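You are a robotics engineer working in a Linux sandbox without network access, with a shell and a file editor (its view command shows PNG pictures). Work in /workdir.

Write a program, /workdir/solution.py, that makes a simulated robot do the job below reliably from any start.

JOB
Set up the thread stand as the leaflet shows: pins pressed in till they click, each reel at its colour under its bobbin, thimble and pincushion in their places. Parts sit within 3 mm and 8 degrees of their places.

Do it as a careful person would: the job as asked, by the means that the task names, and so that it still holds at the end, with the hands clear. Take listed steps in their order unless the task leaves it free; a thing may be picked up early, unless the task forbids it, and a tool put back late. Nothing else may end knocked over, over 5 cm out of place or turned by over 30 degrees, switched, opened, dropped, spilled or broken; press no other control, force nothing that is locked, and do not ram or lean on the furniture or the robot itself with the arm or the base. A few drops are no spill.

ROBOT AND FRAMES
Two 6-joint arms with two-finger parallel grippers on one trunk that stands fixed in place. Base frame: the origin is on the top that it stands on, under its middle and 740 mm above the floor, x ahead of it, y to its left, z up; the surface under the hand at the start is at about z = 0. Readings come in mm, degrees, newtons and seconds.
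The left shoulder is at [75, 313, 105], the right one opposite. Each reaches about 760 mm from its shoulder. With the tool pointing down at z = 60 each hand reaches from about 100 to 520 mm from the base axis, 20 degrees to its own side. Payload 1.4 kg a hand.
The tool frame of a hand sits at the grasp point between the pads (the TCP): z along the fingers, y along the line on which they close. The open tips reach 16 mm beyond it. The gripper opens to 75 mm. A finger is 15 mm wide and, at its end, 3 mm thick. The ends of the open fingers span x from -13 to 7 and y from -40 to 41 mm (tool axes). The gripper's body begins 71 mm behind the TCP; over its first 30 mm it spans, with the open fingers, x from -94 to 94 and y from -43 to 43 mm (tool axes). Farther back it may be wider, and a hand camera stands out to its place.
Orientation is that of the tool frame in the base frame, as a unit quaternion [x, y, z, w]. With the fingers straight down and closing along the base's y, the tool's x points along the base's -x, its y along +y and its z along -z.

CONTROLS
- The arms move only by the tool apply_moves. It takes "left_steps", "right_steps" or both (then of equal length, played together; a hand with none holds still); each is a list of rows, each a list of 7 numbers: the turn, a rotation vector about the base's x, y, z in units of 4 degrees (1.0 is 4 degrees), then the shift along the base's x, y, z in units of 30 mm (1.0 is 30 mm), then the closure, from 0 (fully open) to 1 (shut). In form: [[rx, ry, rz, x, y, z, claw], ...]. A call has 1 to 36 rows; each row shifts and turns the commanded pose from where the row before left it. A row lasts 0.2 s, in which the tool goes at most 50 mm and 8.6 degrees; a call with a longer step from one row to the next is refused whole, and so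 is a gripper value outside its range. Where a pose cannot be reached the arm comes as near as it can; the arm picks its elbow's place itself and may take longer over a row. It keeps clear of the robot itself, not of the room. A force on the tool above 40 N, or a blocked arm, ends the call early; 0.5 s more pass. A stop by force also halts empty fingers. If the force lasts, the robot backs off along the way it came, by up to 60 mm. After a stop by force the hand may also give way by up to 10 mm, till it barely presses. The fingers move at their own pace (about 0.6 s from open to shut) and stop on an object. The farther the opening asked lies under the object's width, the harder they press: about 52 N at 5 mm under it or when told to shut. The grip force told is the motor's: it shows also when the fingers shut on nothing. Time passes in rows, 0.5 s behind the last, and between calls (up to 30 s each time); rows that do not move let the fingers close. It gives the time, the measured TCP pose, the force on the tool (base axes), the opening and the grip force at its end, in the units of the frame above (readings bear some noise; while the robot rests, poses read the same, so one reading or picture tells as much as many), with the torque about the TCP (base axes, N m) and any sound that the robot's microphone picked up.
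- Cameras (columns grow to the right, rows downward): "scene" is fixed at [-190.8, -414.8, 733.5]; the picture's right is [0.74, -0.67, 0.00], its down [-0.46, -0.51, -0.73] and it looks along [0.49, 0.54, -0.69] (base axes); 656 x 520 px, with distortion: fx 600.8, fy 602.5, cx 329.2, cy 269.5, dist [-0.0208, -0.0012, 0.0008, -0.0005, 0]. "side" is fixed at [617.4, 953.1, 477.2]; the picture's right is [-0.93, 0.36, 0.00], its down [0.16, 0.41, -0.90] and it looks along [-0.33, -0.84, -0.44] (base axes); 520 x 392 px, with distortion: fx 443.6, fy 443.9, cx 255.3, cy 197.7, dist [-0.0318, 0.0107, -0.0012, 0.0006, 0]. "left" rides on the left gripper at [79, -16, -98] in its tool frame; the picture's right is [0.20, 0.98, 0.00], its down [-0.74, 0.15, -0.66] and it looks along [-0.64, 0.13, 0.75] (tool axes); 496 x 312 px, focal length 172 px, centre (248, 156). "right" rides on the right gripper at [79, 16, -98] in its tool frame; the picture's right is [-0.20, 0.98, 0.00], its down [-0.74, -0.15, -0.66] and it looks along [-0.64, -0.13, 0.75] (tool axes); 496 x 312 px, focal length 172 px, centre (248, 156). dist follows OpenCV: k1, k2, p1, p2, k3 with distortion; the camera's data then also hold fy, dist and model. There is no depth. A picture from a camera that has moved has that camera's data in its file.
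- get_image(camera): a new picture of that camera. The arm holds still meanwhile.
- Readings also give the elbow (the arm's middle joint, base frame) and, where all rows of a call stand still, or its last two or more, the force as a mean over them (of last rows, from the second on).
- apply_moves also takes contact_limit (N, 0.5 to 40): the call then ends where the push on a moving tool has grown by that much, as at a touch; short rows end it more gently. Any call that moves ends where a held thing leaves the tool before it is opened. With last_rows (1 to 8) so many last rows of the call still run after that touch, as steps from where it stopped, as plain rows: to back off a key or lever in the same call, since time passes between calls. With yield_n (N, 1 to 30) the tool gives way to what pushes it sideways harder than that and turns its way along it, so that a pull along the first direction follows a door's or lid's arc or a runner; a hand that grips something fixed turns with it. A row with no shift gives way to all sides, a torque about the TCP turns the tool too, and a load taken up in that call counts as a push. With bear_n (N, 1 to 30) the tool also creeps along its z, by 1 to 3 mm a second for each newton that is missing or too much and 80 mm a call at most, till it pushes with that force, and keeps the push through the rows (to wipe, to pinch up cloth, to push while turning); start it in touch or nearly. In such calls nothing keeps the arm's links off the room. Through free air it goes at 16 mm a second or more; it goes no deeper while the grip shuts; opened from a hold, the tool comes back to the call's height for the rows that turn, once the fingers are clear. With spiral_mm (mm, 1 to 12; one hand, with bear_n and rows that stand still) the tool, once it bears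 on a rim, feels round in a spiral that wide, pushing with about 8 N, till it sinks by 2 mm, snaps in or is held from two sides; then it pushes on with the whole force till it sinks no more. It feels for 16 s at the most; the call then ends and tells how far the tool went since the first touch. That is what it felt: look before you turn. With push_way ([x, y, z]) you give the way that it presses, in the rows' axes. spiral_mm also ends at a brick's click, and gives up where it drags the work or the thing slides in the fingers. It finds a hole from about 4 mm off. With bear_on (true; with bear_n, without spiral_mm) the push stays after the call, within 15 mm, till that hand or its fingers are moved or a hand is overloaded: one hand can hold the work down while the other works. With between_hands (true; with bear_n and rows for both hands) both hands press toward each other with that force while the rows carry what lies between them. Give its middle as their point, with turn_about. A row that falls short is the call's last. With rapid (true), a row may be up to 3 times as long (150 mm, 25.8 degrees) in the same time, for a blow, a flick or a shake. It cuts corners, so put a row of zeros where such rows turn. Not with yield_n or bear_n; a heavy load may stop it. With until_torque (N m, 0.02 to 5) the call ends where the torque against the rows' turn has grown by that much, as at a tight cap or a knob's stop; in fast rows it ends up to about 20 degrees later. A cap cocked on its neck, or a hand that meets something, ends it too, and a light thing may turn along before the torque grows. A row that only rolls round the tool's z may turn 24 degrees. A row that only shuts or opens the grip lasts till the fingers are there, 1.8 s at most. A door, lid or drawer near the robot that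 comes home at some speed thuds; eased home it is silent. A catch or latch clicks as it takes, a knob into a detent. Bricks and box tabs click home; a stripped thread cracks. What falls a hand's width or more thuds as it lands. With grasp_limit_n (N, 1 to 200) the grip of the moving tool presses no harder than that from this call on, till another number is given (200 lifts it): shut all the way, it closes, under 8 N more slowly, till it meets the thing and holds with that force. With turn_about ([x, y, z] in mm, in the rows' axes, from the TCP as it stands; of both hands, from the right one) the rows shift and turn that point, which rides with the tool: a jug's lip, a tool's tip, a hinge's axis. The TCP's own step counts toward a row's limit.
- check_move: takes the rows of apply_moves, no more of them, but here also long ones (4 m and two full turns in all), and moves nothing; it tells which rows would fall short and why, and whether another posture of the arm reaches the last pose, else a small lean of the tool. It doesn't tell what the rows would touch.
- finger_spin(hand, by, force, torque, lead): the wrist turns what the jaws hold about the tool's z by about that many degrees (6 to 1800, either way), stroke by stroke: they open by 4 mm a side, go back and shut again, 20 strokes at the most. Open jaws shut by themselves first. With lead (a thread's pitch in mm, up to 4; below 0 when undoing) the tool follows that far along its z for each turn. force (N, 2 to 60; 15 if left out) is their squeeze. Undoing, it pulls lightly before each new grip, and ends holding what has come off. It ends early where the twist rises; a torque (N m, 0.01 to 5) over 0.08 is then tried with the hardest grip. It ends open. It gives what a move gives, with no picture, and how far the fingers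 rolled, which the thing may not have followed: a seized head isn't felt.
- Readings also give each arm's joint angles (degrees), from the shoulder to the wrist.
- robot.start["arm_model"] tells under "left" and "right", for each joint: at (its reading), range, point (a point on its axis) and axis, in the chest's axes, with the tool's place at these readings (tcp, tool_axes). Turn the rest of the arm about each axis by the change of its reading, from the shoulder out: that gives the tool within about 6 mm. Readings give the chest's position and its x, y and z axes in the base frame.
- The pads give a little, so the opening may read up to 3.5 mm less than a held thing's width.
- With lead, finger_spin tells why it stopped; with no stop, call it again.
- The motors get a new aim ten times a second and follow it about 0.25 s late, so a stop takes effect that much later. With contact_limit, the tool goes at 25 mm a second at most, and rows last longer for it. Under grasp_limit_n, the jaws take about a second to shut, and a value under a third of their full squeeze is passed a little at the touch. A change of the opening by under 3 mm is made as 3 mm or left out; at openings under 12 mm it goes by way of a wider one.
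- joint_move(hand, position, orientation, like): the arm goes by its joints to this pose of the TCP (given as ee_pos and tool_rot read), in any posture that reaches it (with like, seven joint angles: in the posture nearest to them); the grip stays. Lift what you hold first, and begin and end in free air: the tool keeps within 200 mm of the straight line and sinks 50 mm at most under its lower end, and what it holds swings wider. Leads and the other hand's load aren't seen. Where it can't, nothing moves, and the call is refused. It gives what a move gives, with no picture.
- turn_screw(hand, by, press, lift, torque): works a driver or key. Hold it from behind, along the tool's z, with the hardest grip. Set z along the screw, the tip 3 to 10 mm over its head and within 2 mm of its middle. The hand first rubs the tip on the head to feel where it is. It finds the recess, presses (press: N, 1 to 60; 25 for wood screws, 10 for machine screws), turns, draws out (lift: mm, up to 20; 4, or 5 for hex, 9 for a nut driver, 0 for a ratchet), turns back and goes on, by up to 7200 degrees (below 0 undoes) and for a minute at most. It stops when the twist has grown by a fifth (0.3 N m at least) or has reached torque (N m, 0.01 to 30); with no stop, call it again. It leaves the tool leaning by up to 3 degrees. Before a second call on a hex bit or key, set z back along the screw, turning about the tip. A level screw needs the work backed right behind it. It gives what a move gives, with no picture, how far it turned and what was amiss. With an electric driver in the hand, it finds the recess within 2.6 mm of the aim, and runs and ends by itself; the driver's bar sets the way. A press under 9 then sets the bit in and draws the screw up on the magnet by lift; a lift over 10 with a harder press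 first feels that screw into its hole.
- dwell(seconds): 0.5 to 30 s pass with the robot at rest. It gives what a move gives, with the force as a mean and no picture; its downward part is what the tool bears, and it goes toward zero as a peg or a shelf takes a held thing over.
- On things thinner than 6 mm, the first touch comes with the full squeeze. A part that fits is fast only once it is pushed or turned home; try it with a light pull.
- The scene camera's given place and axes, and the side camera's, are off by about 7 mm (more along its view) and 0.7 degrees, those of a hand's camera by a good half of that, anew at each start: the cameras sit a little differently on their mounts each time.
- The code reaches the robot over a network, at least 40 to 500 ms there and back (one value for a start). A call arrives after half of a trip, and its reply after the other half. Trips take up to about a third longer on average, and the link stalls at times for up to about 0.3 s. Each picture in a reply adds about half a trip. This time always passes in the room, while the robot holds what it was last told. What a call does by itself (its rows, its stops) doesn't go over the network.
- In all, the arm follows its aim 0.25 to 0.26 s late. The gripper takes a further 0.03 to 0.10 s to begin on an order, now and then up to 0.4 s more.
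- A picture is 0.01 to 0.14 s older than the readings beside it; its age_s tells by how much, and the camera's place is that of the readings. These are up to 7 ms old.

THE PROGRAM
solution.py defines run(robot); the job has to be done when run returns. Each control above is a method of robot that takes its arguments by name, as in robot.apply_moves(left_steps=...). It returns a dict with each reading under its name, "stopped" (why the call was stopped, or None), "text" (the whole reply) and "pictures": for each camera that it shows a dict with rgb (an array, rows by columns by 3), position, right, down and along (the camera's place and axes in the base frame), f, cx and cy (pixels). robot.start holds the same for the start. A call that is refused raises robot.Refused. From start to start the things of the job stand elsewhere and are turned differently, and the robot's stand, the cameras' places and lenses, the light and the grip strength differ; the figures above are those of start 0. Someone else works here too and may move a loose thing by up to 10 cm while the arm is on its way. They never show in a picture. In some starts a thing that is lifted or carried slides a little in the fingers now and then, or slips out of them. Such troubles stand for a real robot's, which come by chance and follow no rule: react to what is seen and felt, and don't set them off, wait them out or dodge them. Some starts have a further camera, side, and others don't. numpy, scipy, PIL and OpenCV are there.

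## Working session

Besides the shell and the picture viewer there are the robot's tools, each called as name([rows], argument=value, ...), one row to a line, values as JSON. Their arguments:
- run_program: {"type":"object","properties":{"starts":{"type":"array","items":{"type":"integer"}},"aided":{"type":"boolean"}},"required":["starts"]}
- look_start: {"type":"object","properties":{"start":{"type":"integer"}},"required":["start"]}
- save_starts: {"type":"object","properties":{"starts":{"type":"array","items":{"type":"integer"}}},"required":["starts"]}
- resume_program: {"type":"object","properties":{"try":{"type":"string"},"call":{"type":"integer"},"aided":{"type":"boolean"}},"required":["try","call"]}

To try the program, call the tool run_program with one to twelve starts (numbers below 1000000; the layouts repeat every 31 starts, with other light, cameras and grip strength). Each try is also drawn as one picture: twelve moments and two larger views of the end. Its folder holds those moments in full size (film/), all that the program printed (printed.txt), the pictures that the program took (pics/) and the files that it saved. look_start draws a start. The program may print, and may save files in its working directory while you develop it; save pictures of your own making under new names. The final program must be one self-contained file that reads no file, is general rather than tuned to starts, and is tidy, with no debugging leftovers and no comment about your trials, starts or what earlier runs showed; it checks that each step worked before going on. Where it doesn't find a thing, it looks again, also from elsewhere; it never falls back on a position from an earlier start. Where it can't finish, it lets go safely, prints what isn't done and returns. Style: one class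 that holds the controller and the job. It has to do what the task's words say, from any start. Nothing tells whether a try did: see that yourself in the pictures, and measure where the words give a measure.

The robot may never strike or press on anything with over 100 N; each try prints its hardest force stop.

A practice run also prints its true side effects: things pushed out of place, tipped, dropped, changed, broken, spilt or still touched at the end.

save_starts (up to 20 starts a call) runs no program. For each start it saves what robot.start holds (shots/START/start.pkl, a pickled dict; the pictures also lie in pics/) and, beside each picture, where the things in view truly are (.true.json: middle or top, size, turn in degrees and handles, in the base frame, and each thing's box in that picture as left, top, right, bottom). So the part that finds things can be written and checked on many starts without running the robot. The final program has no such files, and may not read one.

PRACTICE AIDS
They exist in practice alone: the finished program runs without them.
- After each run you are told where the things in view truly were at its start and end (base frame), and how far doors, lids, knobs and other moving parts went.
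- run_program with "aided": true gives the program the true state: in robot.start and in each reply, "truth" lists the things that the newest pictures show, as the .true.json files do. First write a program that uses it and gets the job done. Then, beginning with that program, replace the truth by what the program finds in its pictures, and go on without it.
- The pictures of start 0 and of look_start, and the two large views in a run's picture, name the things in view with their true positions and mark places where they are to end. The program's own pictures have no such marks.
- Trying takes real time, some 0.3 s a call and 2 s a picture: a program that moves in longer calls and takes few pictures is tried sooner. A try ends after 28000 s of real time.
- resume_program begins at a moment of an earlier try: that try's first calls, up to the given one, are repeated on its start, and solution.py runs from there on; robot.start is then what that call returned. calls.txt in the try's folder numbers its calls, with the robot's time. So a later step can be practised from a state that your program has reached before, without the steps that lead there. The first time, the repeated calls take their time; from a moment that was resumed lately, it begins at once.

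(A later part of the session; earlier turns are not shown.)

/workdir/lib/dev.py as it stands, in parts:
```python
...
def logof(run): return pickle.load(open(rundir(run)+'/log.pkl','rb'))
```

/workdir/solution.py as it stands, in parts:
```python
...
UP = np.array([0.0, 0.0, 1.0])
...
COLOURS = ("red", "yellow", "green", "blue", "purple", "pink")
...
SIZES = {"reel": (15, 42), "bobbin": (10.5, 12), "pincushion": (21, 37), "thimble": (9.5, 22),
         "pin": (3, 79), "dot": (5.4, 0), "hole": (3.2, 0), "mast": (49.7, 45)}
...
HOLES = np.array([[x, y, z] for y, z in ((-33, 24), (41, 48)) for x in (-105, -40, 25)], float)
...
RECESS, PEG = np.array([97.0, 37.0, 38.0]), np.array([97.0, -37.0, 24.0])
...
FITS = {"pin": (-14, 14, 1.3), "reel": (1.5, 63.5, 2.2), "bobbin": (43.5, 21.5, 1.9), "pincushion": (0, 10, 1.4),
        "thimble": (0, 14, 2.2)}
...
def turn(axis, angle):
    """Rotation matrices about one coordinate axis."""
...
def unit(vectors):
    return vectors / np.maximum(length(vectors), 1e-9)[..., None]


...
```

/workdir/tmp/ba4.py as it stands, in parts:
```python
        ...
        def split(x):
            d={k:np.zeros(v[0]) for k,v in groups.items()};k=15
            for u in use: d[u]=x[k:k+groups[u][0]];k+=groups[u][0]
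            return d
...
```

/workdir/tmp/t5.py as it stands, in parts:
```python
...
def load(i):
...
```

```bash
cd /workdir && cat src/4_motion.py src/6_work.py src/dev.py
```

```text
    # ---------------------------------------------------------------- moves

    def commands_for(self, hand, path, push):
        """The motors' commands that lead through true postures, allowing for the joints' errors, droop and play.

        A push (N) for each posture leads the motors on so far that the tool presses straight down with it.
        """
        arm, path = self.arms[hand], np.asarray(path)
        places, axes, _ = chain(path)
        levers = np.cross(axes, places[:, 6:] - places[:, :6])[..., 2] / 1000
        motors = self.motor_joints(hand, path) - np.reshape(push, (-1, 1)) * levers / STIFFNESS
        commands, reached, way = [arm.command], arm.joints.copy(), np.zeros(6)
        for target in motors:
            moving = np.abs(target - reached) > 0.07 * DEG
            way, reached = np.where(moving, np.sign(target - reached), way), np.where(moving, target, reached)
            lead = np.where(moving, PLAY * way, np.clip(commands[-1] - target - arm.bias, -PLAY, PLAY))
            commands.append(np.clip(target + arm.bias + lead, LIMITS[0] + 0.5 * DEG, LIMITS[1] - 0.5 * DEG))
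        turns, shifts = steps_between(commands)
        counts = np.maximum(length(turns) / (7.5 * DEG), length(shifts) / 44).astype(int) + 2
        return np.concatenate([np.linspace(a, b, n)[1:] for a, b, n in zip(commands, commands[1:], counts)]), way

    def rows_for(self, hand, commands):
        arm = self.arms[hand]
        turns, shifts = steps_between([arm.command, *commands])
        return np.c_[turns / (4 * DEG), shifts / 30, np.full(len(shifts), 1 - arm.opening / FULL_GAP)].tolist()

    def drive(self, hand, path, touching=False, push=0.0):
        """Leads an arm through true postures, one a row."""
        arm = self.arms[hand]
        commands, way = self.commands_for(hand, path, push)
        for batch in np.split(commands, range(36, len(commands), 36)):
            self.take_readings(self.robot.apply_moves(**{f"{hand}_steps": self.rows_for(hand, batch)}))
            row = self.barred_row(hand, batch, self.reply["text"])
            if self.reply["stopped"]:
                arm.command, arm.in_step = arm.joints, False
            else:
                arm.command = batch[-1] if row is None else self.reached([arm.command, *batch][row:row + 2])
                arm.in_step &= row is None
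            if not np.any(push):
                require(row is None, f"the {hand} arm fell short")
                require(not self.bumped, f"the {hand} arm has met something")
            require(not arm.load or self.has(hand, arm.load), "it left the fingers")
        if not touching:
            arm.bias = arm.bias + 0.5 * np.abs(way) * np.clip(arm.command - arm.joints - PLAY * way - arm.bias,
                                                              -1.5 * DEG, 1.5 * DEG)

    def barred_row(self, hand, commands, answer):
        """The row that the robot does not let an arm reach, if any. Its posture is avoided for a while."""
        found = re.search(r"(?:fall short|as the arm can): rows? (\d+)", answer)
        if not found:
            return None
        row = min(int(found[1]), len(commands)) - 1
        self.arms[hand].barred = np.r_[self.arms[hand].barred[-30:], [commands[row]]]
        return row

    def reached(self, ends):
        """The command at which the last call's row between two commands has fallen short."""
        found = re.search(r"short by ([\d.]+) mm", self.reply["text"])
        left = float(found[1]) / max(length(steps_between(ends)[1][0]), 1) if found else 1
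        return ends[1] + min(left, 1) * (ends[0] - ends[1])

    def has(self, hand, thing):
        return self.arms[hand].gap > 0.4 * GRIPS[thing.kind][0]

    def get_in_step(self, hand):
        """Tells the arm where it is as an absolute pose, if it is let, so that its commanded pose is known again."""
        arm = self.arms[hand]
        if not arm.in_step:
            command = np.clip(arm.joints + arm.bias, LIMITS[0] + DEG, LIMITS[1] - DEG)
            place, tool = forward(command, shoulder(hand))
            with contextlib.suppress(self.robot.Refused):
                self.take_readings(self.robot.joint_move(hand=hand, position=place.tolist(),
                                                         orientation=Rotation.from_matrix(tool).as_quat().tolist()))
                arm.command, arm.in_step = command, True

    def path_to(self, hand, goal, beyond=()):
        """A clear path to a posture, or None. The robot has to allow it, and also some postures beyond it."""
        arm, margins = self.arms[hand], [16, 9, 4]
        self.get_in_step(hand)
        for _ in range(6 * np.isfinite([goal, *beyond]).all()):
            way, path = self.route(hand, goal, margins[0]), []
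            if way is None:
                del margins[0]
                if not margins:
                    break
                continue
            for a, b in zip(way, way[1:]):
                places = forward(np.linspace(a, b, 9))[0]
                count = max(length(np.diff(places, axis=0)).sum() / 26, np.abs(b - a).sum() / (5 * DEG))
                shares = np.linspace(0, 1, int(count) + 5)[1:]
                path += list(a + (shares - 0.45 * np.sin(2 * np.pi * shares) / (2 * np.pi))[:, None] * (b - a))
            commands = self.commands_for(hand, [*path, *beyond], 0)[0]
            last = len(commands) - len(beyond)
            commands = np.r_[commands[:last][::-(last // (36 - len(beyond)) + 1)][::-1], commands[last:]]
            row = self.check(hand, commands)
            if row is None:
                arm.trail = np.r_[arm.trail[-24:], way[:-1]]
                return path
            if row >= len(commands) - 2 - len(beyond):
                break
            if row < 3:
                self.back_off(hand)
        return None

    def check(self, hand, commands):
        """The first of some commands that the robot would not let an arm reach, if any."""
        answer = self.robot.check_move(**{f"{hand}_steps": self.rows_for(hand, commands)})["text"]
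        if "short" in answer: self.note("barred", hand, len(commands), answer[answer.find("(row"):][:80])
        return self.barred_row(hand, commands, answer)

    def back_off(self, hand):
        """Turns one joint of an arm that is hemmed in toward more room, if the robot allows it."""
        arm, joints = self.arms[hand], np.r_[np.eye(6)[:4], -np.eye(6)[:4]]
        paths = self.true_joints(hand) + joints[:, None] * span(0, 12, 3)[:, None] * DEG
        room = np.array([self.clearance(hand, path, arm.gap, load=arm.load) for path in paths])
        for k in np.argsort(-room.mean(1)):
            if room[k].min() > min(room[k, 0] - 1, 9) and self.leeway(hand, paths[k, -1]) > 0:
                if self.check(hand, self.commands_for(hand, paths[k], 0)[0]) is None:
                    self.note("back off", hand, k, room[k])
                    self.drive(hand, paths[k])
                    return

    def travel(self, hand, goal):
        """Takes an arm through free air to a posture."""
        path = self.path_to(hand, goal)
        require(path, f"the {hand} arm finds no clear way")
        self.drive(hand, path)

    def glide(self, hand, place, tool, pace=5.0, touching=False):
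        """Moves the TCP along a straight line, by pace a row."""
        start, axes = self.tool_pose(hand)
        twist = spin_of(tool @ axes.T)
        shares = np.linspace(0, 1, int(max(length(place - start) / pace, length(twist) / (2 * DEG))) + 2)[1:, None]
        path = self.posture(hand, start + shares * (place - start), spin(shares * twist) @ axes)
        require(np.isfinite(path).all(), "it is out of reach")
        self.drive(hand, path, touching)

    def trim(self, hand, point, place, tool, tolerance):
        """Brings a point of the tool to where a pose would put it, by moving as few joints as will do."""
        goal = place + tool @ point
        for attempt in range(7):
            joints = self.true_joints(hand)
            places, axes, now = chain(joints, self.base(hand))
            here = places[6] + now @ point
            weights = np.array([1, 1, 0.5, 25, 25, 6])
            miss = np.r_[goal - here, spin_of(tool @ now.T)] * weights
            if length(miss) < tolerance or attempt == 6 or miss[2] < 0 and self.reply[f"{hand}_ft_force"][2] > 3.5:
                break
            slope = np.r_[np.cross(axes, here - places[:6]).T, axes.T] * weights[:, None]
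            options = []
            for used in itertools.product((0, 1), repeat=6):
                step = np.linalg.lstsq(np.r_[slope * used, 8 * np.eye(6)], np.r_[miss, np.zeros(6)], rcond=None)[0]
                step[np.abs(step) < 0.08 * DEG] = 0
                jerk = ((slope * JERK * (step != 0)) ** 2).sum()
                options.append((length(miss - slope @ step) ** 2 + 0.5 * jerk, step))
            step = min(options, key=lambda option: option[0])[1]
            if not step.any():
                break
            self.drive(hand, [joints + step] * 2)

    def set_gap(self, hand, gap, squeeze=200):
        arm = self.arms[hand]
        arm.opening = float(np.clip(gap, 0, FULL_GAP))
        rows = [[0] * 6 + [1 - arm.opening / FULL_GAP]] * 3
        self.take_readings(self.robot.apply_moves(**{f"{hand}_steps": rows}, grasp_limit_n=squeeze))

    def look(self, name, sought=None):
        """Takes a picture and learns from it."""
        view = self.view_of(name, self.robot.get_image(camera=name)["pictures"][name])
        arm = self.arms.get(name)
        if arm and arm.tips_seen < 3 and arm.gap > 60 and not arm.load:
            self.calibrate_camera(view)
            self.mask_arms(view)
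        if arm and arm.load:
            self.see_load(view, arm.load)
        self.see(view, sought)
        return view


    # ---------------------------------------------------------------- the job

    def seat_at(self, choices, surface, base=None):
        """A place on the stand for one of some things. It may rest on what another seat holds."""
        kind = choices[0].kind
        height, entry, play = FITS[kind]
        return Record(choices=choices, base=base, thing=None, trouble="an earlier step is not done", frame=self.stand,
                      point=surface + height * UP, entry=entry, play=play, upright=True,
                      rise=max(entry + 16, SIZES[kind][1] + 9 - GRIPS[kind][1]))

    @staticmethod
    def filled(seat):
        return seat.thing is not None and seat.thing.done

    def attempt(self, step, *arguments):
        """Runs a step. If it breaks off, brings the hands into a safe state and gives the trouble."""
        try:
            return step(*arguments)
        except (RuntimeError, self.robot.Refused) as trouble:
            self.note("TROUBLE", str(trouble)[:200], self.reply["stopped"], self.heard)
            self.loosen(self.stand, 2, 0.5 * DEG)
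            for hand in SIDES:
                try:
                    self.recover(hand)
                except (RuntimeError, self.robot.Refused) as more:
                    self.note("MORE", str(more)[:200])
            return str(trouble)

    def recover(self, hand):
        """Takes stock of what a hand holds and raises it clear."""
        arm = self.arms[hand]
        self.get_in_step(hand)
        if arm.load and not self.has(hand, arm.load):
            self.lose(arm.load)
            arm.load = None
            self.take_readings(self.robot.dwell(seconds=3))
        if not arm.load and arm.opening == 0:
            self.set_gap(hand, arm.gap + 16)
        place, tool = self.tool_pose(hand)
        options = []
        for way in (backing(tool, run) for run in ((0,) if arm.load else (0, 0.6, 1.5))):
            places = place + span(0, 90, 10)[:, None] * unit(way)
            joints = self.posture(hand, places, tool)
            count = max(np.cumprod(self.leeway(hand, joints) > 0).sum(), 1)
            clear = np.minimum(self.clearance(hand, joints[:count], arm.gap, load=arm.load), 14).round()
            best = clear.argmax()
            options.append((clear[best] + 3 * (clear[:best + 1].min() - clear[0]), places[best]))
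        goal = max(options, key=lambda option: option[0])[1]
        if goal[2] > place[2]:
            self.glide(hand, goal, tool, touching=True)

    def find(self, thing):
        """Searches for a thing: first where it was, then all over the table."""
        if not (thing.fallen or thing.frame.known) or self.look_for([thing]):
            self.look_around(thing)
        if not thing.frame.known or thing.misses:
            self.lose(thing)
            require(False, "it is not to be seen")

    def fetch(self, choices, seat):
        """Picks up whichever of some things is handiest, by a hold that suits the seat."""
        if any(thing.frame is self.holder and thing.misses > 1 for thing in choices):
            self.find_again(self.holder)
        choices = [thing for thing in choices if thing.frame.known and thing.misses < 2] or choices[:1]
        if not choices[0].frame.known or choices[0].misses > 1:
            self.find(choices[0])
        if choices[0].kind != "pin" and choices[0].axis[2] > 0.7 and length(self.offset(choices[0], seat)[:2]) < 6:
            self.leave_seated(choices[0], seat)
            self.confirm(choices)
            return
        plans = []
        for thing in choices:
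            plans += self.plans(thing, *self.pose_of(thing), seat)
            if any(plan.cost < 1 for plan in plans):
                break
        if not any(plan.cost < DRAG_COST for plan in plans):
            plans += self.drags(choices[0])
        plan = self.first_allowed(plans)
        if not plan:
            self.look_for(choices[:1])
            require(False, "no hand can take it")
        self.note("plan", plan.thing.name, plan.cost, plan.hand, plan.tool[:, 2], plan.way, plan.gap, *self.pose_of(plan.thing))
        if self.descend(plan):
            (self.drag if plan.drags else self.take)(plan)

    def first_allowed(self, plans):
        """Approaches by the best plan that the robot allows, and gives it."""
        return next((plan for slack, count in ((5, 12), (1, 50)) for plan in self.varied(plans, count)
                     if self.approach(plan, slack)), None)

    def advance(self, seat):
        """Brings a thing to a seat, or a step nearer to it. A grip that has failed twice is made anew."""
        if not self.held():
            self.fetch([thing for thing in seat.choices if not thing.done], seat)
        for thing in self.held():
            tool = self.stance_at(thing, seat)
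            if tool is None or thing.grip.tries > 1 and thing.kind != "pin":
                self.set_aside(thing, seat)
            else:
                self.put(thing, seat, tool)

    def held(self):
        return [arm.load for arm in self.arms.values() if arm.load]

    def fill(self, seat):
        """Works on a seat until it is filled or the tries are used up, and ends with empty hands."""
        for _ in range(6):
            if not self.filled(seat):
                seat.trouble = self.attempt(self.advance, seat) or "it did not get to its seat"
        for _ in range(3):
            for thing in self.held():
                self.attempt(self.set_aside, thing, seat)
        for thing in self.held():
            self.attempt(self.set_down, thing)

    def work(self):
        """Does the job in the leaflet's order, and prints what could not be done."""
        pins = [self.seat_at(self.pins, hole) for hole in HOLES]
        reels = [self.seat_at([reel], *rest) for reel, *rest in zip(self.reels, HOLES, pins)]
        bobbins = [self.seat_at([bobbin], *rest) for bobbin, *rest in zip(self.bobbins, HOLES, reels)]
        others = [self.seat_at([self.thimble], PEG), self.seat_at([self.cushion], RECESS)]
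        self.survey()
        for _ in range(2):
            for seat in pins * 2 + reels * 2 + bobbins * 2 + others * 2:
                if not self.held() and (seat.base is None or self.filled(seat.base)):
                    self.fill(seat)
            seated = [thing for thing in self.parts if thing.done and thing.kind not in ("pin", "reel")]
            if seated and not self.attempt(self.confirm, seated) and all(thing.done for thing in seated):
                break
        for hand in SIDES:
            self.attempt(self.park, hand)
        for seat in pins + reels + bobbins + others:
            if not self.filled(seat):
                print(f"Not done: {seat.choices[0].name if len(seat.choices) == 1 else 'a pin'}: {seat.trouble}")

    def note(self, *words):
        pass


def run(robot):
    ThreadStandJob(robot).work()


import pickle, time, traceback, os
np.set_printoptions(precision=2, suppress=True, linewidth=200)
class Spy:
    def __init__(s, robot): s.r, s.n, s.start, s.Refused, s.truth, s.log = robot, 0, robot.start, robot.Refused, None, []
    def __getattr__(s, name):
        def call(**k):
            s.n += 1
            t = time.time(); r = getattr(s.r, name)(**k); r['real'] = time.time() - t
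            if name == 'get_image' and r.get('truth'): s.truth = r['truth']
            s.log.append((s.n, name, k, {a: b for a, b in r.items() if a != 'pictures'}))
            return r
        return call
class Dev(ThreadStandJob):
    def __init__(s, robot):
        s.out = open('notes.txt', 'w'); s.snaps = open('snaps.pkl', 'wb'); s.t0 = time.time()
        super().__init__(Spy(robot))
    def note(s, *w):
        f = lambda a: '%.2f' % a if isinstance(a, float) else '(' + ' '.join(map(f, a)) + ')' if isinstance(a, tuple) else str(a)
        print('#%d' % s.robot.n, *map(f, w), file=s.out, flush=True)
    def dump(s): return {k: v for k, v in s.__dict__.items() if k not in ('robot', 'out', 'snaps', 'reply')}
    def view_of(s, name, picture):
        pickle.dump((s.robot.n, name, {k: v for k, v in picture.items() if k != 'rgb'}, s.dump(), s.robot.truth), s.snaps)
        return super().view_of(name, picture)
    def restore(s, path, call):
        with open(path, 'rb') as f:
            while True:
                n, _, _, d, _ = pickle.load(f)
                if n == call: break
        s.__dict__.update(d); s.robot.n = n; s.t0 = time.time()
    def go(s):
        try: s.main()
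        except Exception: print(traceback.format_exc()[-900:])
        s.note('real', time.time() - s.t0, 'cpu', time.process_time(), 'MB', __import__('resource').getrusage(0).ru_maxrss // 1000)
        pickle.dump((s.robot.log, s.dump()), open('log.pkl', 'wb')); s.snaps.close()
    def main(s): s.work()
def run(robot): Dev(robot).go()
```

```bash
cd /workdir && cat src/5_job.py
```

```text
    # ---------------------------------------------------------------- finding everything

    def park(self, hand, work=(0, 0)):
        """Rests an arm clear of a place of work. The other arm goes first if it is in the way."""
        goal, other = self.parking(hand, work), other_than(hand)
        if np.abs(self.true_joints(hand) - goal).max() > 6 * DEG:
            path = self.clearance(hand, goal[None], FULL_GAP)[0] > 4 and self.path_to(hand, goal)
            if path:
                self.drive(hand, path)
            else:
                self.note("other first", other)
                self.travel(other, self.parking(other))
                self.travel(hand, goal)

    def fixed_views(self):
        return [self.view_of(name, self.robot.get_image(camera=name)["pictures"][name]) for name in self.cameras]

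    def survey(self):
        """Finds the furniture with the fixed cameras, then looks around with both hands."""
        views = [self.view_of(name, self.robot.start["pictures"][name]) for name in self.cameras]
        for hand in SIDES:
            self.get_in_step(hand)
            self.look(hand)
            start = self.true_joints(hand)
            self.drive(hand, np.linspace(start, start - [0, 22 * DEG, 0, 0, 0, 0], 9)[1:])
            self.travel(hand, FOLDED)
        views += self.fixed_views()
        for hand, side in SIDES.items():
            self.travel(hand, FOLDED - [20 * side * DEG, 0, 0, 0, 0, 0])
        views += self.fixed_views()
        self.find_furniture(views, [self.stand, self.leaflet, self.holder])
        fixed, views = views, views + self.look_around()
        if sum(dot.sightings > 0 for dot in self.dots) < 4:
            self.find_furniture(views, [self.stand])
            views = fixed + self.look_around()
        self.find_furniture([view for view in views if view.name in self.cameras], [self.leaflet])
        self.find_furniture(views, [self.holder])
        for view in fixed:
            self.see(view)

    def look_around(self, sought=None):
        """Looks over the table with both hands and the fixed cameras, or until a sought thing is seen."""
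        views = []
        for hand in SIDES:
            self.park(hand)
        for hand in SIDES:
            views += [self.look(name) for name in self.cameras if sought]
            for lookout in LOOKOUTS:
                if any(sought in view.seen for view in views):
                    return views
                views += self.look_from(hand, *lookout)
            self.park(hand)
        return views + [self.look(name) for name in self.cameras]

    def look_for(self, things):
        """Looks from several sides where some things should be. Gives those that are not to be seen."""
        for hand in sorted(SIDES, key=lambda name: length(self.middle_of(things[0]) - shoulder(name))):
            for yaw in (0, 70, -70):
                if things:
                    x, y, _ = (self.middle_of(things[0]) - shoulder(hand)) * [1, SIDES[hand], 0]
                    out = np.hypot(x, y)
                    views = [] if out > 650 else self.look_from(
                        hand, np.arctan2(y, x) / DEG, np.clip(out - 20, 200, 380), yaw, np.clip(out / 10 - 20, 8, 25))
                    things = [thing for thing in things if not any(thing in view.seen for view in views)]
        return things

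    def look_from(self, hand, bearing, out, yaw, tilt):
        """Looks from high over the table, if the hand can get there."""
        arm, bearing, yaw = self.arms[hand], bearing * SIDES[hand] * DEG, yaw * SIDES[hand] * DEG
        self.park(other_than(hand))
        if not arm.load:
            arm.opening = FULL_GAP
        for height in (185, 170, 155):
            place = shoulder(hand) + [out * np.cos(bearing), out * np.sin(bearing), height]
            joints = self.posture(hand, place, attitude(bearing + yaw, tilt * DEG))
            if self.leeway(hand, joints) > 2 * DEG:
                if self.clearance(hand, joints[None], max(arm.gap, arm.opening), load=arm.load) > 18:
                    if not self.attempt(self.travel, hand, joints):
                        return [self.look(hand)]
                break
        return []

    def find_again(self, frame):
        """Finds the stand or the holder after it has been moved."""
        self.loosen(frame, 40, 10 * DEG)
        self.find_furniture(self.look_around(), [frame])
        for thing in self.things:
            if thing.frame is frame:
                thing.misses = 0
        for name in self.cameras:
            self.look(name)

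    # ---------------------------------------------------------------- taking

    def see_load(self, view, thing):
        """Measures how the held thing sits in the fingers, also after it has slid in them.

        A pin looks alike all along its length, so how far it has slid is left to the touch.
        """
        (place, tool), grip = view.tool, thing.grip
        foot, axis, slack = place + tool @ grip.foot, tool @ grip.axis, np.diag(grip.slack) @ np.kron(np.eye(2), tool.T)
        clear = self.clear_of(view, thing, foot, axis, *self.solids())
        best = self.fit(view, thing, foot, axis, clear, slack, place) or Record(support=0)
        if best.support < 0.6 and thing.kind != "pin":
            fits = [self.fit(view, thing, foot - slide * UP, axis, clear, 2 * slack, place) 
                    for slide in span(-6, max(18, thing.height - 12), 3)]
            slid = max(filter(None, fits), key=lambda fit: fit.support, default=best)
            if slid.support > max(best.support + 0.2, 0.55):
                self.note("slid", thing.foot, thing.axis, (slid.foot - place) @ tool, slid.axis @ tool, best.support, slid.support)
                best, grip.foot, grip.axis = slid, (slid.foot - place) @ tool, slid.axis @ tool
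        self.note("load", best.support and best.amounts, best.support)
        if best.support > 0.45:
            thing.foot, thing.axis = (best.foot - place) @ tool, best.axis @ tool

    def above(self, plan, rise):
        """The place of the TCP at some height on its way down to a thing."""
        return self.pose_of(plan.thing)[0] - plan.tool @ plan.hold + rise * plan.way

    def approach(self, plan, slack):
        """Brings the open hand over a thing, if the robot lets it go on from there with some slack to all sides."""
        hand, thing = plan.hand, plan.thing
        foot, axis = self.pose_of(thing)
        places = [self.above(plan, share * self.lift(thing, axis)) for share in (1, 0.7, 0.45, 0.2)]
        places += [self.above(plan, 0) + slack * np.r_[aside, -0.4] for aside in ((1, 0), (0, 1), (-1, 0), (0, -1))]
        postures = self.posture(hand, np.array(places), plan.tool)
        work = np.r_[foot[:2], self.floor_under(thing, foot, axis)]
        if not self.clearance(hand, postures[:4], plan.gap, work, None, [thing]).min() > 1:
            return False
        self.park(other_than(hand), foot)
        if abs(self.arms[hand].opening - plan.gap) > 3:
            self.set_gap(hand, plan.gap)
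        path = self.path_to(hand, postures[0], postures[1:])
        if path:
            thing.tried.append((hand, plan.tool, foot))
            self.drive(hand, path)
        return bool(path)

    def descend(self, plan):
        """Lowers the hand to the thing under it. Tells if it did, which it does not if the plan no longer fits."""
        thing, hand, tool = plan.thing, plan.hand, plan.tool
        planned, sightings = self.pose_of(thing), thing.sightings
        self.look(hand, thing)
        foot, axis = self.pose_of(thing)
        if not thing.misses and (length(foot - planned[0]) > 6 or length(axis - planned[1]) > 8 * DEG):
            thing.tried.pop()
            return False
        require(thing.misses < 2, "it is not where it was seen")
        high = min(self.lift(thing, axis) - 6, thing.height + 6 - GRIPS[thing.kind][1] * axis[2])
        for rise in (high, 0 if plan.gap else 6):
            for _ in range(3):
                with contextlib.suppress(RuntimeError):
                    self.glide(hand, self.above(plan, rise), tool)
                    self.trim(hand, plan.hold, self.above(plan, rise), tool, 1.2)
                require(not self.bumped, f"the {hand} arm has met something")
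                self.look(hand, thing if rise == high else None)
                off = length(self.above(plan, rise) - self.tool_pose(hand)[0])
                self.note("take", rise, thing.misses, self.above(plan, rise) - self.tool_pose(hand)[0])
                faint = thing.sightings > sightings and thing.kind in ("pin", "thimble")
                require(rise < high or not thing.misses or faint, "it is not where it was seen")
                require(length(self.pose_of(thing)[0] - foot) < 6, "it has been moved")
                if off < (3.5 if rise else 1.6):
                    break
            require(off < 6, "the fingers do not get to it")
        return True

    def drag(self, plan):
        """Takes a light hold of the thing at the fingers and slides it to where it has more room."""
        thing, hand, foot = plan.thing, plan.hand, self.pose_of(plan.thing)[0]
        place = self.above(plan, 0)
        if plan.gap:
            self.set_gap(hand, 0, 4)
            self.note("soft", self.arms[hand].gap, self.tool_pose(hand)[0] - place)
        else:
            for place in place - span(0, 6, 1.5)[:, None] * UP:
                self.glide(hand, place, plan.tool, 2, True)
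                if self.tool_pose(hand)[0][2] > place[2] + 2:
                    break
        steps = turn(2, YAWS)[:, None, :, 0] * span(0, 55, 5)[:, None]
        joints = np.nan_to_num(self.posture(hand, place + steps, plan.tool))
        room = prism_distance((foot + steps)[..., None, :], self.solids([thing])[1], flat=True).min(-1)
        clear = np.array([self.clearance(hand, path, plan.gap, foot, None, [thing]) for path in joints])
        score = np.minimum(room, 50).mean(1) + 2 * np.minimum(clear, 8).mean(1)
        best = np.argmax(np.where(self.leeway(hand, joints).min(1) > 0, score, -np.inf))
        self.note("drag", steps[best, -1], room[best].round(), clear[best].round())
        self.leave_loose(thing, foot + steps[best, -1] / 2, UP, 15)
        self.drive(hand, joints[best], True)
        self.note("pulled", self.tool_pose(hand)[0] + plan.tool @ plan.hold - foot, self.reply[f"{hand}_ft_force"])
        self.set_gap(hand, plan.gap)
        self.glide(hand, self.tool_pose(hand)[0] + 35 * backing(plan.tool, 0.45), plan.tool, touching=True)
        self.look(hand, thing)
        self.note("dragged", foot, self.pose_of(thing)[0], thing.misses)

    def take(self, plan):
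        """Picks up the thing between the fingers."""
        thing, hand, arm = plan.thing, plan.hand, self.arms[plan.hand]
        self.set_gap(hand, 0)
        self.note("shut", arm.gap)
        if not 0.75 * GRIPS[thing.kind][0] - 1.2 < arm.gap < GRIPS[thing.kind][0] + 1.5:
            thing.fallen = True
            require(False, "the fingers missed it")
        (foot, axis), (place, tool) = self.pose_of(thing), self.tool_pose(hand)
        thing.hand, thing.done, thing.misses, arm.load = hand, False, 0, thing
        thing.foot, thing.axis = self.foot_first(thing, (foot - place) @ tool * [1, 0, 1], unit(axis @ tool * [1, 0, 1]))
        thing.grip = Record(foot=thing.foot, axis=thing.axis, up=tool[2], tries=0,
                            slack=GRIP_SLACK * (1 if axis[2] > 0.7 else 2))
        self.glide(hand, place + self.lift(thing, axis) * plan.way, tool, 4)
        self.look(hand)
        thing.tried.pop()

    # ---------------------------------------------------------------- placing

    def offset(self, thing, seat):
        """Where a thing's foot is, counted from its seat."""
        return self.pose_of(thing)[0] - self.in_frame(seat.frame, seat.point)

    def stance_at(self, thing, seat):
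        """The best tool axes with which the held thing goes onto a seat, or None."""
        up = thing.axis if seat.upright else thing.grip.up
        cost, tools = self.seatings(thing.hand, thing, thing.foot[None], up[None], seat)
        self.note("stance", cost.min(), tools[0, cost.argmin()][:, 0], tools[0, cost.argmin()][:, 2])
        return tools[0, cost.argmin()] if np.isfinite(cost).any() else None

    def carry(self, thing, seat, tool):
        """Takes the held thing to over a seat."""
        foot = self.in_frame(seat.frame, seat.point)
        thing.tried.append((thing.hand, tool, foot))
        self.park(other_than(thing.hand), foot)
        self.travel(thing.hand, self.posture(thing.hand, foot + seat.rise * UP - tool @ thing.foot, tool))

    def check_stand(self, hand):
        """Looks at the stand from close by. If it is not where it was, finds it anew and breaks off."""
        for doubt in (0, 15):
            self.loosen(self.stand, doubt, 0.5 * doubt * DEG)
            view = self.look(hand)
            if sum(mark.frame is self.stand for mark in view.seen) > 1:
                return view
        self.recover(hand)
        self.find_again(self.stand)
        raise RuntimeError("the stand has been moved")

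    def move_foot(self, thing, seat, offset, tool, touching=False):
        """Brings the held thing's foot to an offset from its seat."""
        tool = uprighting(tool @ thing.axis) @ tool if seat.upright else tool
        place = self.in_frame(seat.frame, seat.point) + offset - tool @ thing.foot
        self.glide(thing.hand, place, tool, 2.5 if length(offset - self.offset(thing, seat)) < 20 else 5, touching)
        if not touching:
            self.trim(thing.hand, thing.foot, place, tool, 0.35 * seat.play + 0.2)
        return self.offset(thing, seat)

    def press(self, hand, force):
        self.drive(hand, [self.true_joints(hand)] * 6, True, force * np.array([0.25, 0.5, 0.75, 1, 1, 1]))

    def press_home(self, thing, seat):
        """Presses a pin harder and harder as long as it sinks. Tells whether it has clicked."""
        self.heard = ""
        for force in (16, 22, 28):
            before = self.offset(thing, seat)[2]
            self.press(thing.hand, force)
            after = self.offset(thing, seat)[2]
            self.note("press", force, self.offset(thing, seat), self.reply[f"{thing.hand}_ft_force"], self.heard)
            if "snap" in self.heard or after > max(seat.entry - 7, before - 4):
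                break
        self.drive(thing.hand, [self.true_joints(thing.hand)] * 4, True, force * np.array([0.5, 0.2, 0, 0]))
        return "snap" in self.heard

    def enter(self, thing, seat, tool):
        """Dabs for the seat's opening, each time where it is likeliest to be, and pushes the thing home."""
        hand, spots = thing.hand, grid(span(-6, 6, 0.4), span(-6, 6, 0.4), [0])
        chance = np.exp(-0.5 * (length(spots) / 1.0) ** 2) + 0.03 * np.exp(-0.5 * (length(spots) / 3) ** 2)

        def finds(places):
            return 0.92 / (1 + (length(places[..., None, :] - spots) / seat.play) ** 6)

        for _ in range(12):
            aim = spots[np.argmax(finds(spots) @ chance)]
            for _ in range(3):
                self.move_foot(thing, seat, aim + (seat.entry + 4) * UP, tool)
                view = self.check_stand(hand)
                off = self.offset(thing, seat)
                self.note("hover", aim, off, self.pose_of(thing)[1] / DEG, [t.name for t in view.seen if t.frame is seat.frame].__len__())
                require(thing.kind == "pin" or length((off - aim)[:2]) < 7, "something is in its way")
                if length((off - aim)[:2]) < 0.5 * seat.play + 0.3 or off[2] > seat.entry + 6:
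                    break
            touch = self.move_foot(thing, seat, aim + (seat.entry - 6.5) * UP, tool, True)
            self.note("dab", touch, self.reply[f"{hand}_ft_force"])
            if thing.kind == "pin":
                if self.press_home(thing, seat):
                    return
            elif touch[2] < seat.entry - 3:
                down = self.move_foot(thing, seat, touch * [1, 1, 0] - 0.5 * UP, tool, True)
                self.note("down", down, self.reply[f"{hand}_ft_force"])
                require(length(down[:2]) < 6, "it went down beside its seat")
                if down[2] < max(4, seat.entry - 9):
                    return
            if touch[2] > seat.entry + 2.5:
                thing.grip.foot = thing.grip.foot - thing.grip.axis * (touch[2] - seat.entry)
                thing.foot = thing.foot - thing.axis * (touch[2] - seat.entry)
            else:
                chance *= 1 - finds(touch * [1, 1, 0])
            self.move_foot(thing, seat, self.offset(thing, seat) * [1, 1, 0] + (seat.entry + 5) * UP, tool, True)
        require(False, "it does not go in")

    def put(self, thing, seat, tool):
        """Seats the held thing on the stand and lets go of it."""
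        self.loosen(self.stand, 0.3, 0.1 * DEG)
        self.carry(thing, seat, tool)
        self.check_stand(thing.hand)
        thing.grip.tries += 1
        self.enter(thing, seat, tool)
        self.note("seated", self.offset(thing, seat), self.tool_pose(thing.hand)[1][:, 0], self.state[self.stand.slot][2] / DEG)
        self.leave_seated(thing, seat)
        if thing not in self.let_go(thing, seat.rise).seen and thing.kind != "pin":
            self.confirm([thing])

    @staticmethod
    def leave_seated(thing, seat):
        thing.frame, thing.foot, thing.axis, thing.tried, seat.thing = seat.frame, seat.point, UP, [], thing
        thing.done, thing.fallen = True, False

    def confirm(self, things):
        """Makes sure that things are on their seats. Those that are not count as lost."""
        for thing in self.look_for(things):
            self.note("unconfirmed", thing.name)
            self.lose(thing)

    def lose(self, thing):
        """Notes that a thing has fallen from where it was."""
        self.leave_loose(thing, self.pose_of(thing)[0] * [1, 1, 0], UP, 40)
        thing.hand, thing.own.known, thing.tried, thing.fallen = None, False, [], True

    def spot_at(self, thing, spot, upright):
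        """A place on the table for the held thing, as a seat."""
        height = 0 if upright else -self.floor_under(thing, np.zeros(3), uprighting(thing.grip.up) @ thing.axis)
        place, axes = self.frame_pose(self.stand)
        return Record(frame=self.stand, point=(spot * [1, 1, 0] + height * UP - place) @ axes, entry=0, rise=40,
                      upright=upright)

    def set_aside(self, thing, goal):
        """Sets the held thing down on a clear spot, upright if it can, from where it can go on to its goal."""
        options = []
        for upright in (True, False)[thing.kind == "pin":]:
            for spot in self.free_spots(thing.hand, self.in_frame(goal.frame, goal.point)):
                seat = self.spot_at(thing, spot, upright)
                tool = self.stance_at(thing, seat)
                if tool is not None:
                    onward = self.plans(thing, self.in_frame(seat.frame, seat.point), tool @ thing.axis, goal)
                    options.append((onward[0].cost if onward else np.inf, seat, tool))
                    if options[-1][0] < 12:
                        break
            if options:
                break
        require(options, "there is no room to set it down")
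        _, seat, tool = min(options, key=lambda option: option[0])
        self.carry(thing, seat, tool)
        self.look(thing.hand)
        self.set_down(thing, seat, tool)

    def set_down(self, thing, seat=None, tool=None):
        """Lowers the held thing until it rests, on a seat or else right under the hand, and lets go of it."""
        if not seat:
            seat, tool = self.spot_at(thing, self.pose_of(thing)[0], False), self.tool_pose(thing.hand)[1]
        for height in span(self.offset(thing, seat)[2] - 8, -3, 7):
            if self.move_foot(thing, seat, height * UP, tool, True)[2] > height + 4:
                break
        foot, axis = self.pose_of(thing)
        axis = UP if axis[2] > 0.9 and thing.kind != "pin" else unit(axis * [1, 1, 0])
        self.leave_loose(thing, foot - self.floor_under(thing, foot, axis) * UP, axis, 3)
        self.let_go(thing, seat.rise)

    def leave_loose(self, thing, foot, axis, spread):
        """Notes that a thing rests somewhere by itself."""
        middle = foot + axis * thing.height / 2
        self.set_frame(thing.own, [middle[0], middle[1], 0], [spread, spread, DEG])
        thing.frame, thing.axis, thing.done, thing.misses = thing.own, axis, False, 0
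        thing.foot = foot - middle * [1, 1, 0]

    def let_go(self, thing, rise):
        """Opens the fingers, raises them clear and looks at the thing."""
        hand, arm = thing.hand, self.arms[thing.hand]
        thing.hand, arm.load, thing.misses = None, None, 0
        self.set_gap(hand, arm.gap + 13)
        place, tool = self.tool_pose(hand)
        self.glide(hand, place + rise * UP, tool, 6)
        view = self.look(hand, thing)
        self.note("placed", thing.name, thing in view.seen, thing.misses)
        return view
```

```bash
cd /workdir && cat lib/dev.py | head -60; cat tmp/n.py; grep -n "hover\|stance\|seated" runs/030_start101/notes.txt | sed -n 20,34p; python - <<'E'
import pickle,sys
sys.path[:0]=['lib','.']
import solution
log,d=pickle.load(open('runs/030_start101/log.pkl','rb'))
g=[l for l in log if l[1]=='get_image']
for t in g[150][3]['truth']: print(t)
E
```

```text
import sys,glob,pickle,json,time,os
sys.path[:0]=['/workdir/lib','/workdir/tmp']
def source(): return ''.join(open(f).read() for f in sorted(glob.glob('/workdir/src/[0-9]*.py')))
if not os.path.exists('/workdir/tmp/sol.py') or open('/workdir/tmp/sol.py').read()!=source(): open('/workdir/tmp/sol%d'%os.getpid(),'w').write(source());os.replace('/workdir/tmp/sol%d'%os.getpid(),'/workdir/tmp/sol.py')
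from sol import *
from cam import show
from tr import truth
np.set_printoptions(precision=2,suppress=True,linewidth=170)
def poly(im,px,s,col,o=(0,0)):
    px=px[np.isfinite(px[:,0])]
    if len(px)>2: cv2.polylines(im,[np.round(cv2.convexHull(((px-o+.5)*s-.5).astype(np.float32))*16).astype(np.int32)],True,col,1,cv2.LINE_AA,4)
def draw(J,v,s=1,box=None,solids=True):
    im=np.clip(v.image,0,255).astype(np.uint8);m=v.arms.copy()
    for f in v.fingers.values(): m|=f
    o=np.array(box[:2] if box else (0,0))
    if box: im=im[box[1]:box[3],box[0]:box[2]];m=m[box[1]:box[3],box[0]:box[2]]
    im=cv2.resize(im,None,fx=s,fy=s,interpolation=cv2.INTER_CUBIC);m=cv2.resize(m,im.shape[1::-1],interpolation=cv2.INTER_NEAREST)
    cv2.drawContours(im,cv2.findContours(m,cv2.RETR_LIST,cv2.CHAIN_APPROX_NONE)[0],-1,(255,128,0),1)
    if solids:
      for ow,so in zip(*J.solids(J.parts)): poly(im,project(v,prism_corners(so)),s,(0,200,255),o)
    for t in J.things:
        if t.frame.known or t.hand:
            seen=any(t is u for u in getattr(v,'seen',[]))
            for _,_,px in J.outline(v,t,*J.pose_of(t)): poly(im,px,s,(0,255,0) if seen else (255,0,255) if t.hand else (255,0,0),o)
    return im
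def tname(t): return {'reel':f'{t.colour} cotton reel','bobbin':f'{t.colour} wound bobbin','pincushion':'red pincushion','thimble':'steel thimble'}.get(t.kind)
def rundir(n): return '/workdir/runs/'+(n if 'start' in n else n.replace('_','_start'))
def snaps(run,calls=None,names=None):
    d=rundir(run)
    files=sorted([f for f in glob.glob(d+'/pics/*.png') if not os.path.basename(f).startswith('000_')],key=lambda f:int(os.path.basename(f).split('_')[0]))
    gi=[int(l.split()[0]) for l in open(d+'/calls.txt') if 'get_image' in l];fmap=dict(zip(gi[::-1],files[::-1]))
    with open(d+'/snaps.pkl','rb') as f:
        while True:
            try: n,name,pic,st,tr=pickle.load(f)
            except Exception: return
            if calls is not None and n not in calls or names and name not in names: continue
            fn=fmap.get(n,'') if n else f'{d}/pics/000_{name}.png'
            if not os.path.exists(fn): continue
            pic['rgb']=cv2.imread(fn)[...,::-1].copy()
            J=ThreadStandJob.__new__(ThreadStandJob);J.__dict__=st;J.n=n;J.truth=tr
            J.robot=Record(get_image=lambda camera,p=pic:{'pictures':{camera:p}},n=n)
            yield J,name,pic
def logof(run): return pickle.load(open(rundir(run)+'/log.pkl','rb'))
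import sys,glob,re
for f in sorted(glob.glob('/workdir/runs/%s*/notes.txt'%sys.argv[1])):
    L=open(f).read().split('\n');out=[];nb=0;dabs=0
    for l in L:
        w=l.split()
        if len(w)<2: continue
        if w[1]=='barred': nb+=1
        if w[1]=='dab': dabs+=1
        if w[1] in('TROUBLE','MORE','unconfirmed','slid'): out.append(re.sub(r'\s+',' ',l.replace('TROUBLE ','').replace(' None','').replace(' snap',''))[:int(sys.argv[2]) if len(sys.argv)>2 else 60])
    print(f.split('/')[-2],'barred',nb,'dabs',dabs,' '.join(re.sub(r'\.\d+','',L[-2]).split()[1:]),*out,sep=' | ')
75:#256 hover [0. 0. 0.] [ 0.62  0.35 19.06] [ 0.06 -0.15 57.3 ] 7
79:#260 seated [-1.9   1.71  0.31] [-0.58 -0.77 -0.26] 359.40
86:#279 stance 0.00 [-0.55 -0.71 -0.43] [ 0.25  0.35 -0.9 ]
89:#288 hover [0. 0. 0.] [-0.21 -0.07 17.29] [ 0.49  0.4  57.29] 3
93:#292 seated [-0.25  0.83 -0.22] [-0.56 -0.71 -0.44] 359.44
100:#310 stance 0.00 [-0.49  0.85 -0.18] [ 0.08 -0.16 -0.98]
103:#316 hover [0. 0. 0.] [ 2.47  1.65 67.51] [-0.25 -0.08 57.3 ] 11
105:#319 hover [0. 0. 0.] [-0.02 -0.38 66.05] [ 0.1  -0.13 57.3 ] 12
108:#321 seated [-1.19 -2.01  2.57] [-0.49  0.85 -0.18] 359.34
115:#338 stance 0.00 [-0.6   0.78 -0.18] [ 0.09 -0.15 -0.98]
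118:#343 hover [0. 0. 0.] [-0.06  1.36 67.16] [-0.06 -0.36 57.29] 8
121:#345 seated [-0.79 -1.9   0.86] [-0.6   0.78 -0.18] 359.30
130:#375 stance 0.00 [-0.68  0.68 -0.27] [ 0.19 -0.2  -0.96]
133:#382 hover [0. 0. 0.] [ 0.64  0.76 67.07] [-0.11 -0.52 57.29] 5
136:#384 seated [-1.3  -1.78  0.46] [-0.68  0.68 -0.27] 359.19
{'name': 'thread stand', 'centre': [332.0, 60.0, 24.0], 'size': [270.0, 147.0, 48.0], 'yaw': -1.0, 'tilt': 0, 'foot_top_z': [0.0, 48.0]}
{'name': 'red cotton reel', 'centre': [226.0, 29.0, 47.0], 'size': [30.0, 29.0, 42.0], 'yaw': 117.0, 'tilt': 1, 'foot_top_z': [26.0, 68.0]}
{'name': 'red wound bobbin', 'centre': [225.0, 28.0, 74.0], 'size': [21.0, 20.0, 12.0], 'yaw': -85.0, 'tilt': 1, 'foot_top_z': [68.0, 80.0]}
{'name': 'yellow cotton reel', 'centre': [292.0, 28.0, 47.0], 'size': [30.0, 29.0, 42.0], 'yaw': -5.0, 'tilt': 0, 'foot_top_z': [26.0, 68.0]}
{'name': 'yellow wound bobbin', 'centre': [292.0, 27.0, 74.0], 'size': [21.0, 20.0, 12.0], 'yaw': -26.0, 'tilt': 0, 'foot_top_z': [68.0, 80.0]}
{'name': 'green cotton reel', 'centre': [355.0, 27.0, 47.0], 'size': [30.0, 29.0, 42.0], 'yaw': -171.0, 'tilt': 1, 'foot_top_z': [26.0, 68.0]}
{'name': 'green wound bobbin', 'centre': [355.0, 27.0, 74.0], 'size': [21.0, 20.0, 12.0], 'yaw': 26.0, 'tilt': 1, 'foot_top_z': [68.0, 80.0]}
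{'name': 'blue cotton reel', 'centre': [228.0, 102.0, 71.0], 'size': [30.0, 29.0, 42.0], 'yaw': 51.0, 'tilt': 1, 'foot_top_z': [50.0, 92.0]}
{'name': 'blue wound bobbin', 'centre': [146.0, -107.0, 6.0], 'size': [21.0, 20.0, 12.0], 'yaw': -37.0, 'tilt': 0, 'foot_top_z': [0.0, 12.0]}
{'name': 'purple cotton reel', 'centre': [293.0, 102.0, 71.0], 'size': [30.0, 29.0, 42.0], 'yaw': 137.0, 'tilt': 1, 'foot_top_z': [50.0, 92.0]}
{'name': 'purple wound bobbin', 'centre': [123.0, -228.0, 6.0], 'size': [21.0, 20.0, 12.0], 'yaw': -20.0, 'tilt': 0, 'foot_top_z': [0.0, 12.0]}
{'name': 'pink cotton reel', 'centre': [356.0, 100.0, 71.0], 'size': [30.0, 29.0, 42.0], 'yaw': 145.0, 'tilt': 2, 'foot_top_z': [49.0, 93.0]}
{'name': 'pink wound bobbin', 'centre': [309.0, -64.0, 6.0], 'size': [21.0, 20.0, 12.0], 'yaw': -153.0, 'tilt': 0, 'foot_top_z': [0.0, 12.0]}
{'name': 'steel thimble', 'centre': [300.0, 250.0, 11.0], 'size': [19.0, 19.0, 22.0], 'yaw': -121.0, 'tilt': 0, 'foot_top_z': [0.0, 22.0]}
{'name': 'red pincushion', 'centre': [253.0, 363.0, 19.0], 'size': [42.0, 42.0, 37.0], 'yaw': -92.0, 'tilt': 0, 'foot_top_z': [0.0, 37.0]}
{'name': 'brass reel pin', 'centre': [356.0, 100.0, 74.0], 'size': [11.0, 11.0, 79.0], 'yaw': -80.0, 'tilt': 2, 'foot_top_z': [34.0, 113.0]}
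```

```bash
cd /workdir && cat > tmp/h1.py <<'E'
import sys,re,glob,pickle
sys.path[:0]=['/workdir/lib']
from dev import *
import solution
rows=[]
for f in sorted(glob.glob('runs/%s*/notes.txt'%sys.argv[1])):
    run=f.split('/')[1]
    log,d=logof(run);T={l[0]:l[3].get('truth') for l in log if l[1]=='get_image'}
    yaw=d['state'][d['stand'].slot][2]
    st=np.mean([t['centre'] for tr in T.values() if tr for t in tr if t['name']=='thread stand'],0)*[1,1,0]
    name=None
    for l in open(f):
        w=l.split()
        if w[1]=='plan': name=w[2:4];first=True
        if w[1]=='stance': 
            v=np.array(re.findall(r'-?\d+\.\d*',l[l.index('['):]),float);x,z=v[:3],v[3:6]
        if w[1]=='hover' and name[1] in('reel','bobbin','thimble','pincushion'):
            v=np.array(re.findall(r'-?\d+\.\d*',l[l.index('['):]),float);off=v[3:6]
            tr=T.get(int(w[0][1:]))
            key={'reel':name[0]+' cotton reel','bobbin':name[0]+' wound bobbin','thimble':'steel thimble','pincushion':'red pincushion'}[name[1]]
            t=[t for t in tr or [] if t['name']==key]
            if not t: continue
            t=t[0]
            p={'thimble':PEG,'pincushion':RECESS}.get(name[1]);p=HOLES[COLOURS.index(name[0])] if p is None else p
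            seat=st+turn(2,yaw)@p+FITS[name[1]][0]*UP
            true=np.array(t['centre'])-seat-UP*SIZES[name[1]][1]/2
            fw=unit(-x*[1,1,0]);e=true-off;tilt=np.degrees(np.arcsin(-x[2]))
            rows.append((run[-3:],name[1],tilt,e@fw,e@np.cross(UP,fw),e[2],t['tilt'],first,int(w[-1])));first=False
for k in ('reel','bobbin','thimble','pincushion'):
    R=sorted([r for r in rows if r[1]==k and r[7]],key=lambda r:r[2])
    print(k,' | '.join('%s t%.0f (%.1f %.1f %.1f) %d n%d'%(r[0],*r[2:7],r[8]) for r in R))
E
python tmp/h1.py 030
```

```text
reel 106 t-19 (0.0 1.0 0.2) 1 n8 | 101 t9 (2.6 -0.5 -2.0) 3 n5 | 104 t9 (-0.2 0.5 0.5) 1 n8 | 104 t9 (-1.8 0.2 -0.2) 1 n8 | 101 t10 (-0.0 -1.3 -0.6) 0 n6 | 104 t10 (-0.9 0.3 0.0) 0 n9 | 104 t10 (-0.8 -0.1 -0.9) 1 n7 | 106 t10 (-0.4 0.2 -0.1) 0 n8 | 106 t10 (0.5 -0.2 -0.8) 0 n7 | 106 t10 (0.7 0.1 0.2) 0 n6 | 107 t10 (-0.4 -0.5 -0.4) 1 n12 | 107 t10 (-0.5 -0.5 -0.5) 1 n7 | 108 t10 (-0.2 -1.0 -0.4) 1 n9 | 108 t10 (0.1 -0.8 -0.8) 1 n7 | 101 t10 (0.9 -0.6 -1.0) 1 n11 | 101 t10 (0.4 -0.9 -0.7) 1 n8 | 104 t10 (-0.7 0.2 0.7) 0 n9 | 106 t10 (-0.3 -0.3 0.3) 1 n10 | 106 t10 (0.0 -0.5 0.2) 0 n10 | 107 t10 (-1.0 -0.4 0.0) 1 n3 | 107 t10 (0.2 -0.6 -0.4) 1 n6 | 107 t10 (-0.5 -0.3 -0.1) 1 n5 | 108 t10 (0.5 -1.7 -0.3) 1 n5 | 108 t10 (0.8 -0.9 -0.9) 0 n6 | 108 t10 (1.0 -1.2 -0.2) 0 n6 | t98 t10 (-1.0 0.6 0.0) 1 n11 | 107 t11 (-0.3 -0.3 -0.3) 1 n6 | 104 t15 (-0.8 0.1 -0.7) 1 n4 | 108 t15 (-1.0 -0.6 0.0) 1 n12 | 101 t16 (0.2 -0.5 -0.6) 1 n5 | t98 t25 (-0.9 -0.5 0.5) 1 n7 | t98 t26 (0.0 0.1 -0.0) 1 n8 | t98 t31 (0.3 -0.2 -1.0) 0 n8 | t98 t41 (1.0 0.1 -0.1) 1 n8 | t98 t41 (-0.7 0.6 0.1) 1 n2 | 101 t70 (-0.8 -1.2 0.5) 3 n5
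bobbin 101 t-20 (0.1 0.6 2.0) 1 n10 | 101 t-20 (-0.2 -0.8 1.7) 0 n6 | 108 t-16 (-1.6 0.2 0.9) 0 n6 | t98 t-15 (-1.5 -1.0 3.9) 0 n8 | 106 t-11 (0.3 0.0 1.6) 1 n8 | t98 t-10 (-1.9 -1.7 2.6) 1 n10 | 104 t-5 (-1.4 0.1 3.8) 1 n8 | 106 t-0 (0.1 -0.1 1.1) 0 n9 | 106 t5 (-1.6 -1.2 1.5) 0 n9 | 101 t9 (-1.6 -0.9 1.1) 0 n8 | 107 t9 (-1.4 -0.0 1.1) 1 n5 | 107 t9 (-1.0 -0.5 1.5) 0 n10 | t98 t9 (-2.5 0.2 0.9) 1 n15 | t98 t9 (-2.2 -0.2 1.0) 0 n8 | 101 t10 (-1.3 0.3 0.7) 1 n6 | 104 t10 (-1.8 -0.2 1.4) 1 n6 | 106 t10 (-0.4 -0.2 0.6) 0 n6 | 107 t10 (-1.5 0.5 0.5) 0 n12 | 107 t10 (-0.1 -0.1 -1.0) 1 n6 | 107 t10 (-3.1 -0.5 1.0) 1 n10 | 108 t10 (-2.5 1.3 0.9) 1 n10 | 108 t10 (-1.1 -0.1 0.9) 1 n10 | t98 t10 (-1.7 -0.4 0.5) 0 n13 | 101 t10 (-1.0 -0.3 0.3) 1 n11 | 104 t10 (-2.1 0.4 2.3) 1 n8 | 104 t10 (-2.9 -0.1 1.8) 1 n8 | 104 t10 (-2.2 0.4 1.2) 1 n11 | 106 t10 (-0.3 -0.9 0.7) 1 n8 | 107 t10 (-0.8 0.1 -0.4) 1 n7 | 108 t10 (-2.6 0.2 1.1) 0 n11 | 108 t10 (-0.5 0.6 0.4) 1 n11 | 108 t10 (-2.1 0.5 1.0) 1 n9 | 101 t14 (-1.7 -2.2 1.4) 1 n6 | 106 t16 (-0.9 -0.9 1.6) 1 n10 | 104 t26 (-2.0 0.6 1.1) 1 n9 | t98 t44 (-4.1 2.1 -0.4) 2 n9
thimble 107 t-37 (0.4 -0.1 3.4) 2 n10 | 108 t9 (-1.3 -1.2 1.9) 2 n3 | 101 t10 (-1.5 0.2 2.3) 1 n2 | 104 t10 (0.2 0.5 1.5) 4 n5 | 106 t11 (0.3 0.0 0.8) 1 n8 | t98 t12 (0.1 0.4 -0.8) 2 n5
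pincushion 104 t-10 (-0.9 0.3 -0.8) 2 n15 | 106 t7 (1.1 -1.5 -1.0) 1 n9 | 107 t7 (-0.4 -0.2 0.9) 0 n5 | t98 t7 (-1.4 -0.4 0.3) 4 n4 | 101 t7 (-1.1 -0.6 0.9) 1 n5 | 108 t8 (0.3 -1.9 -0.4) 1 n5
```

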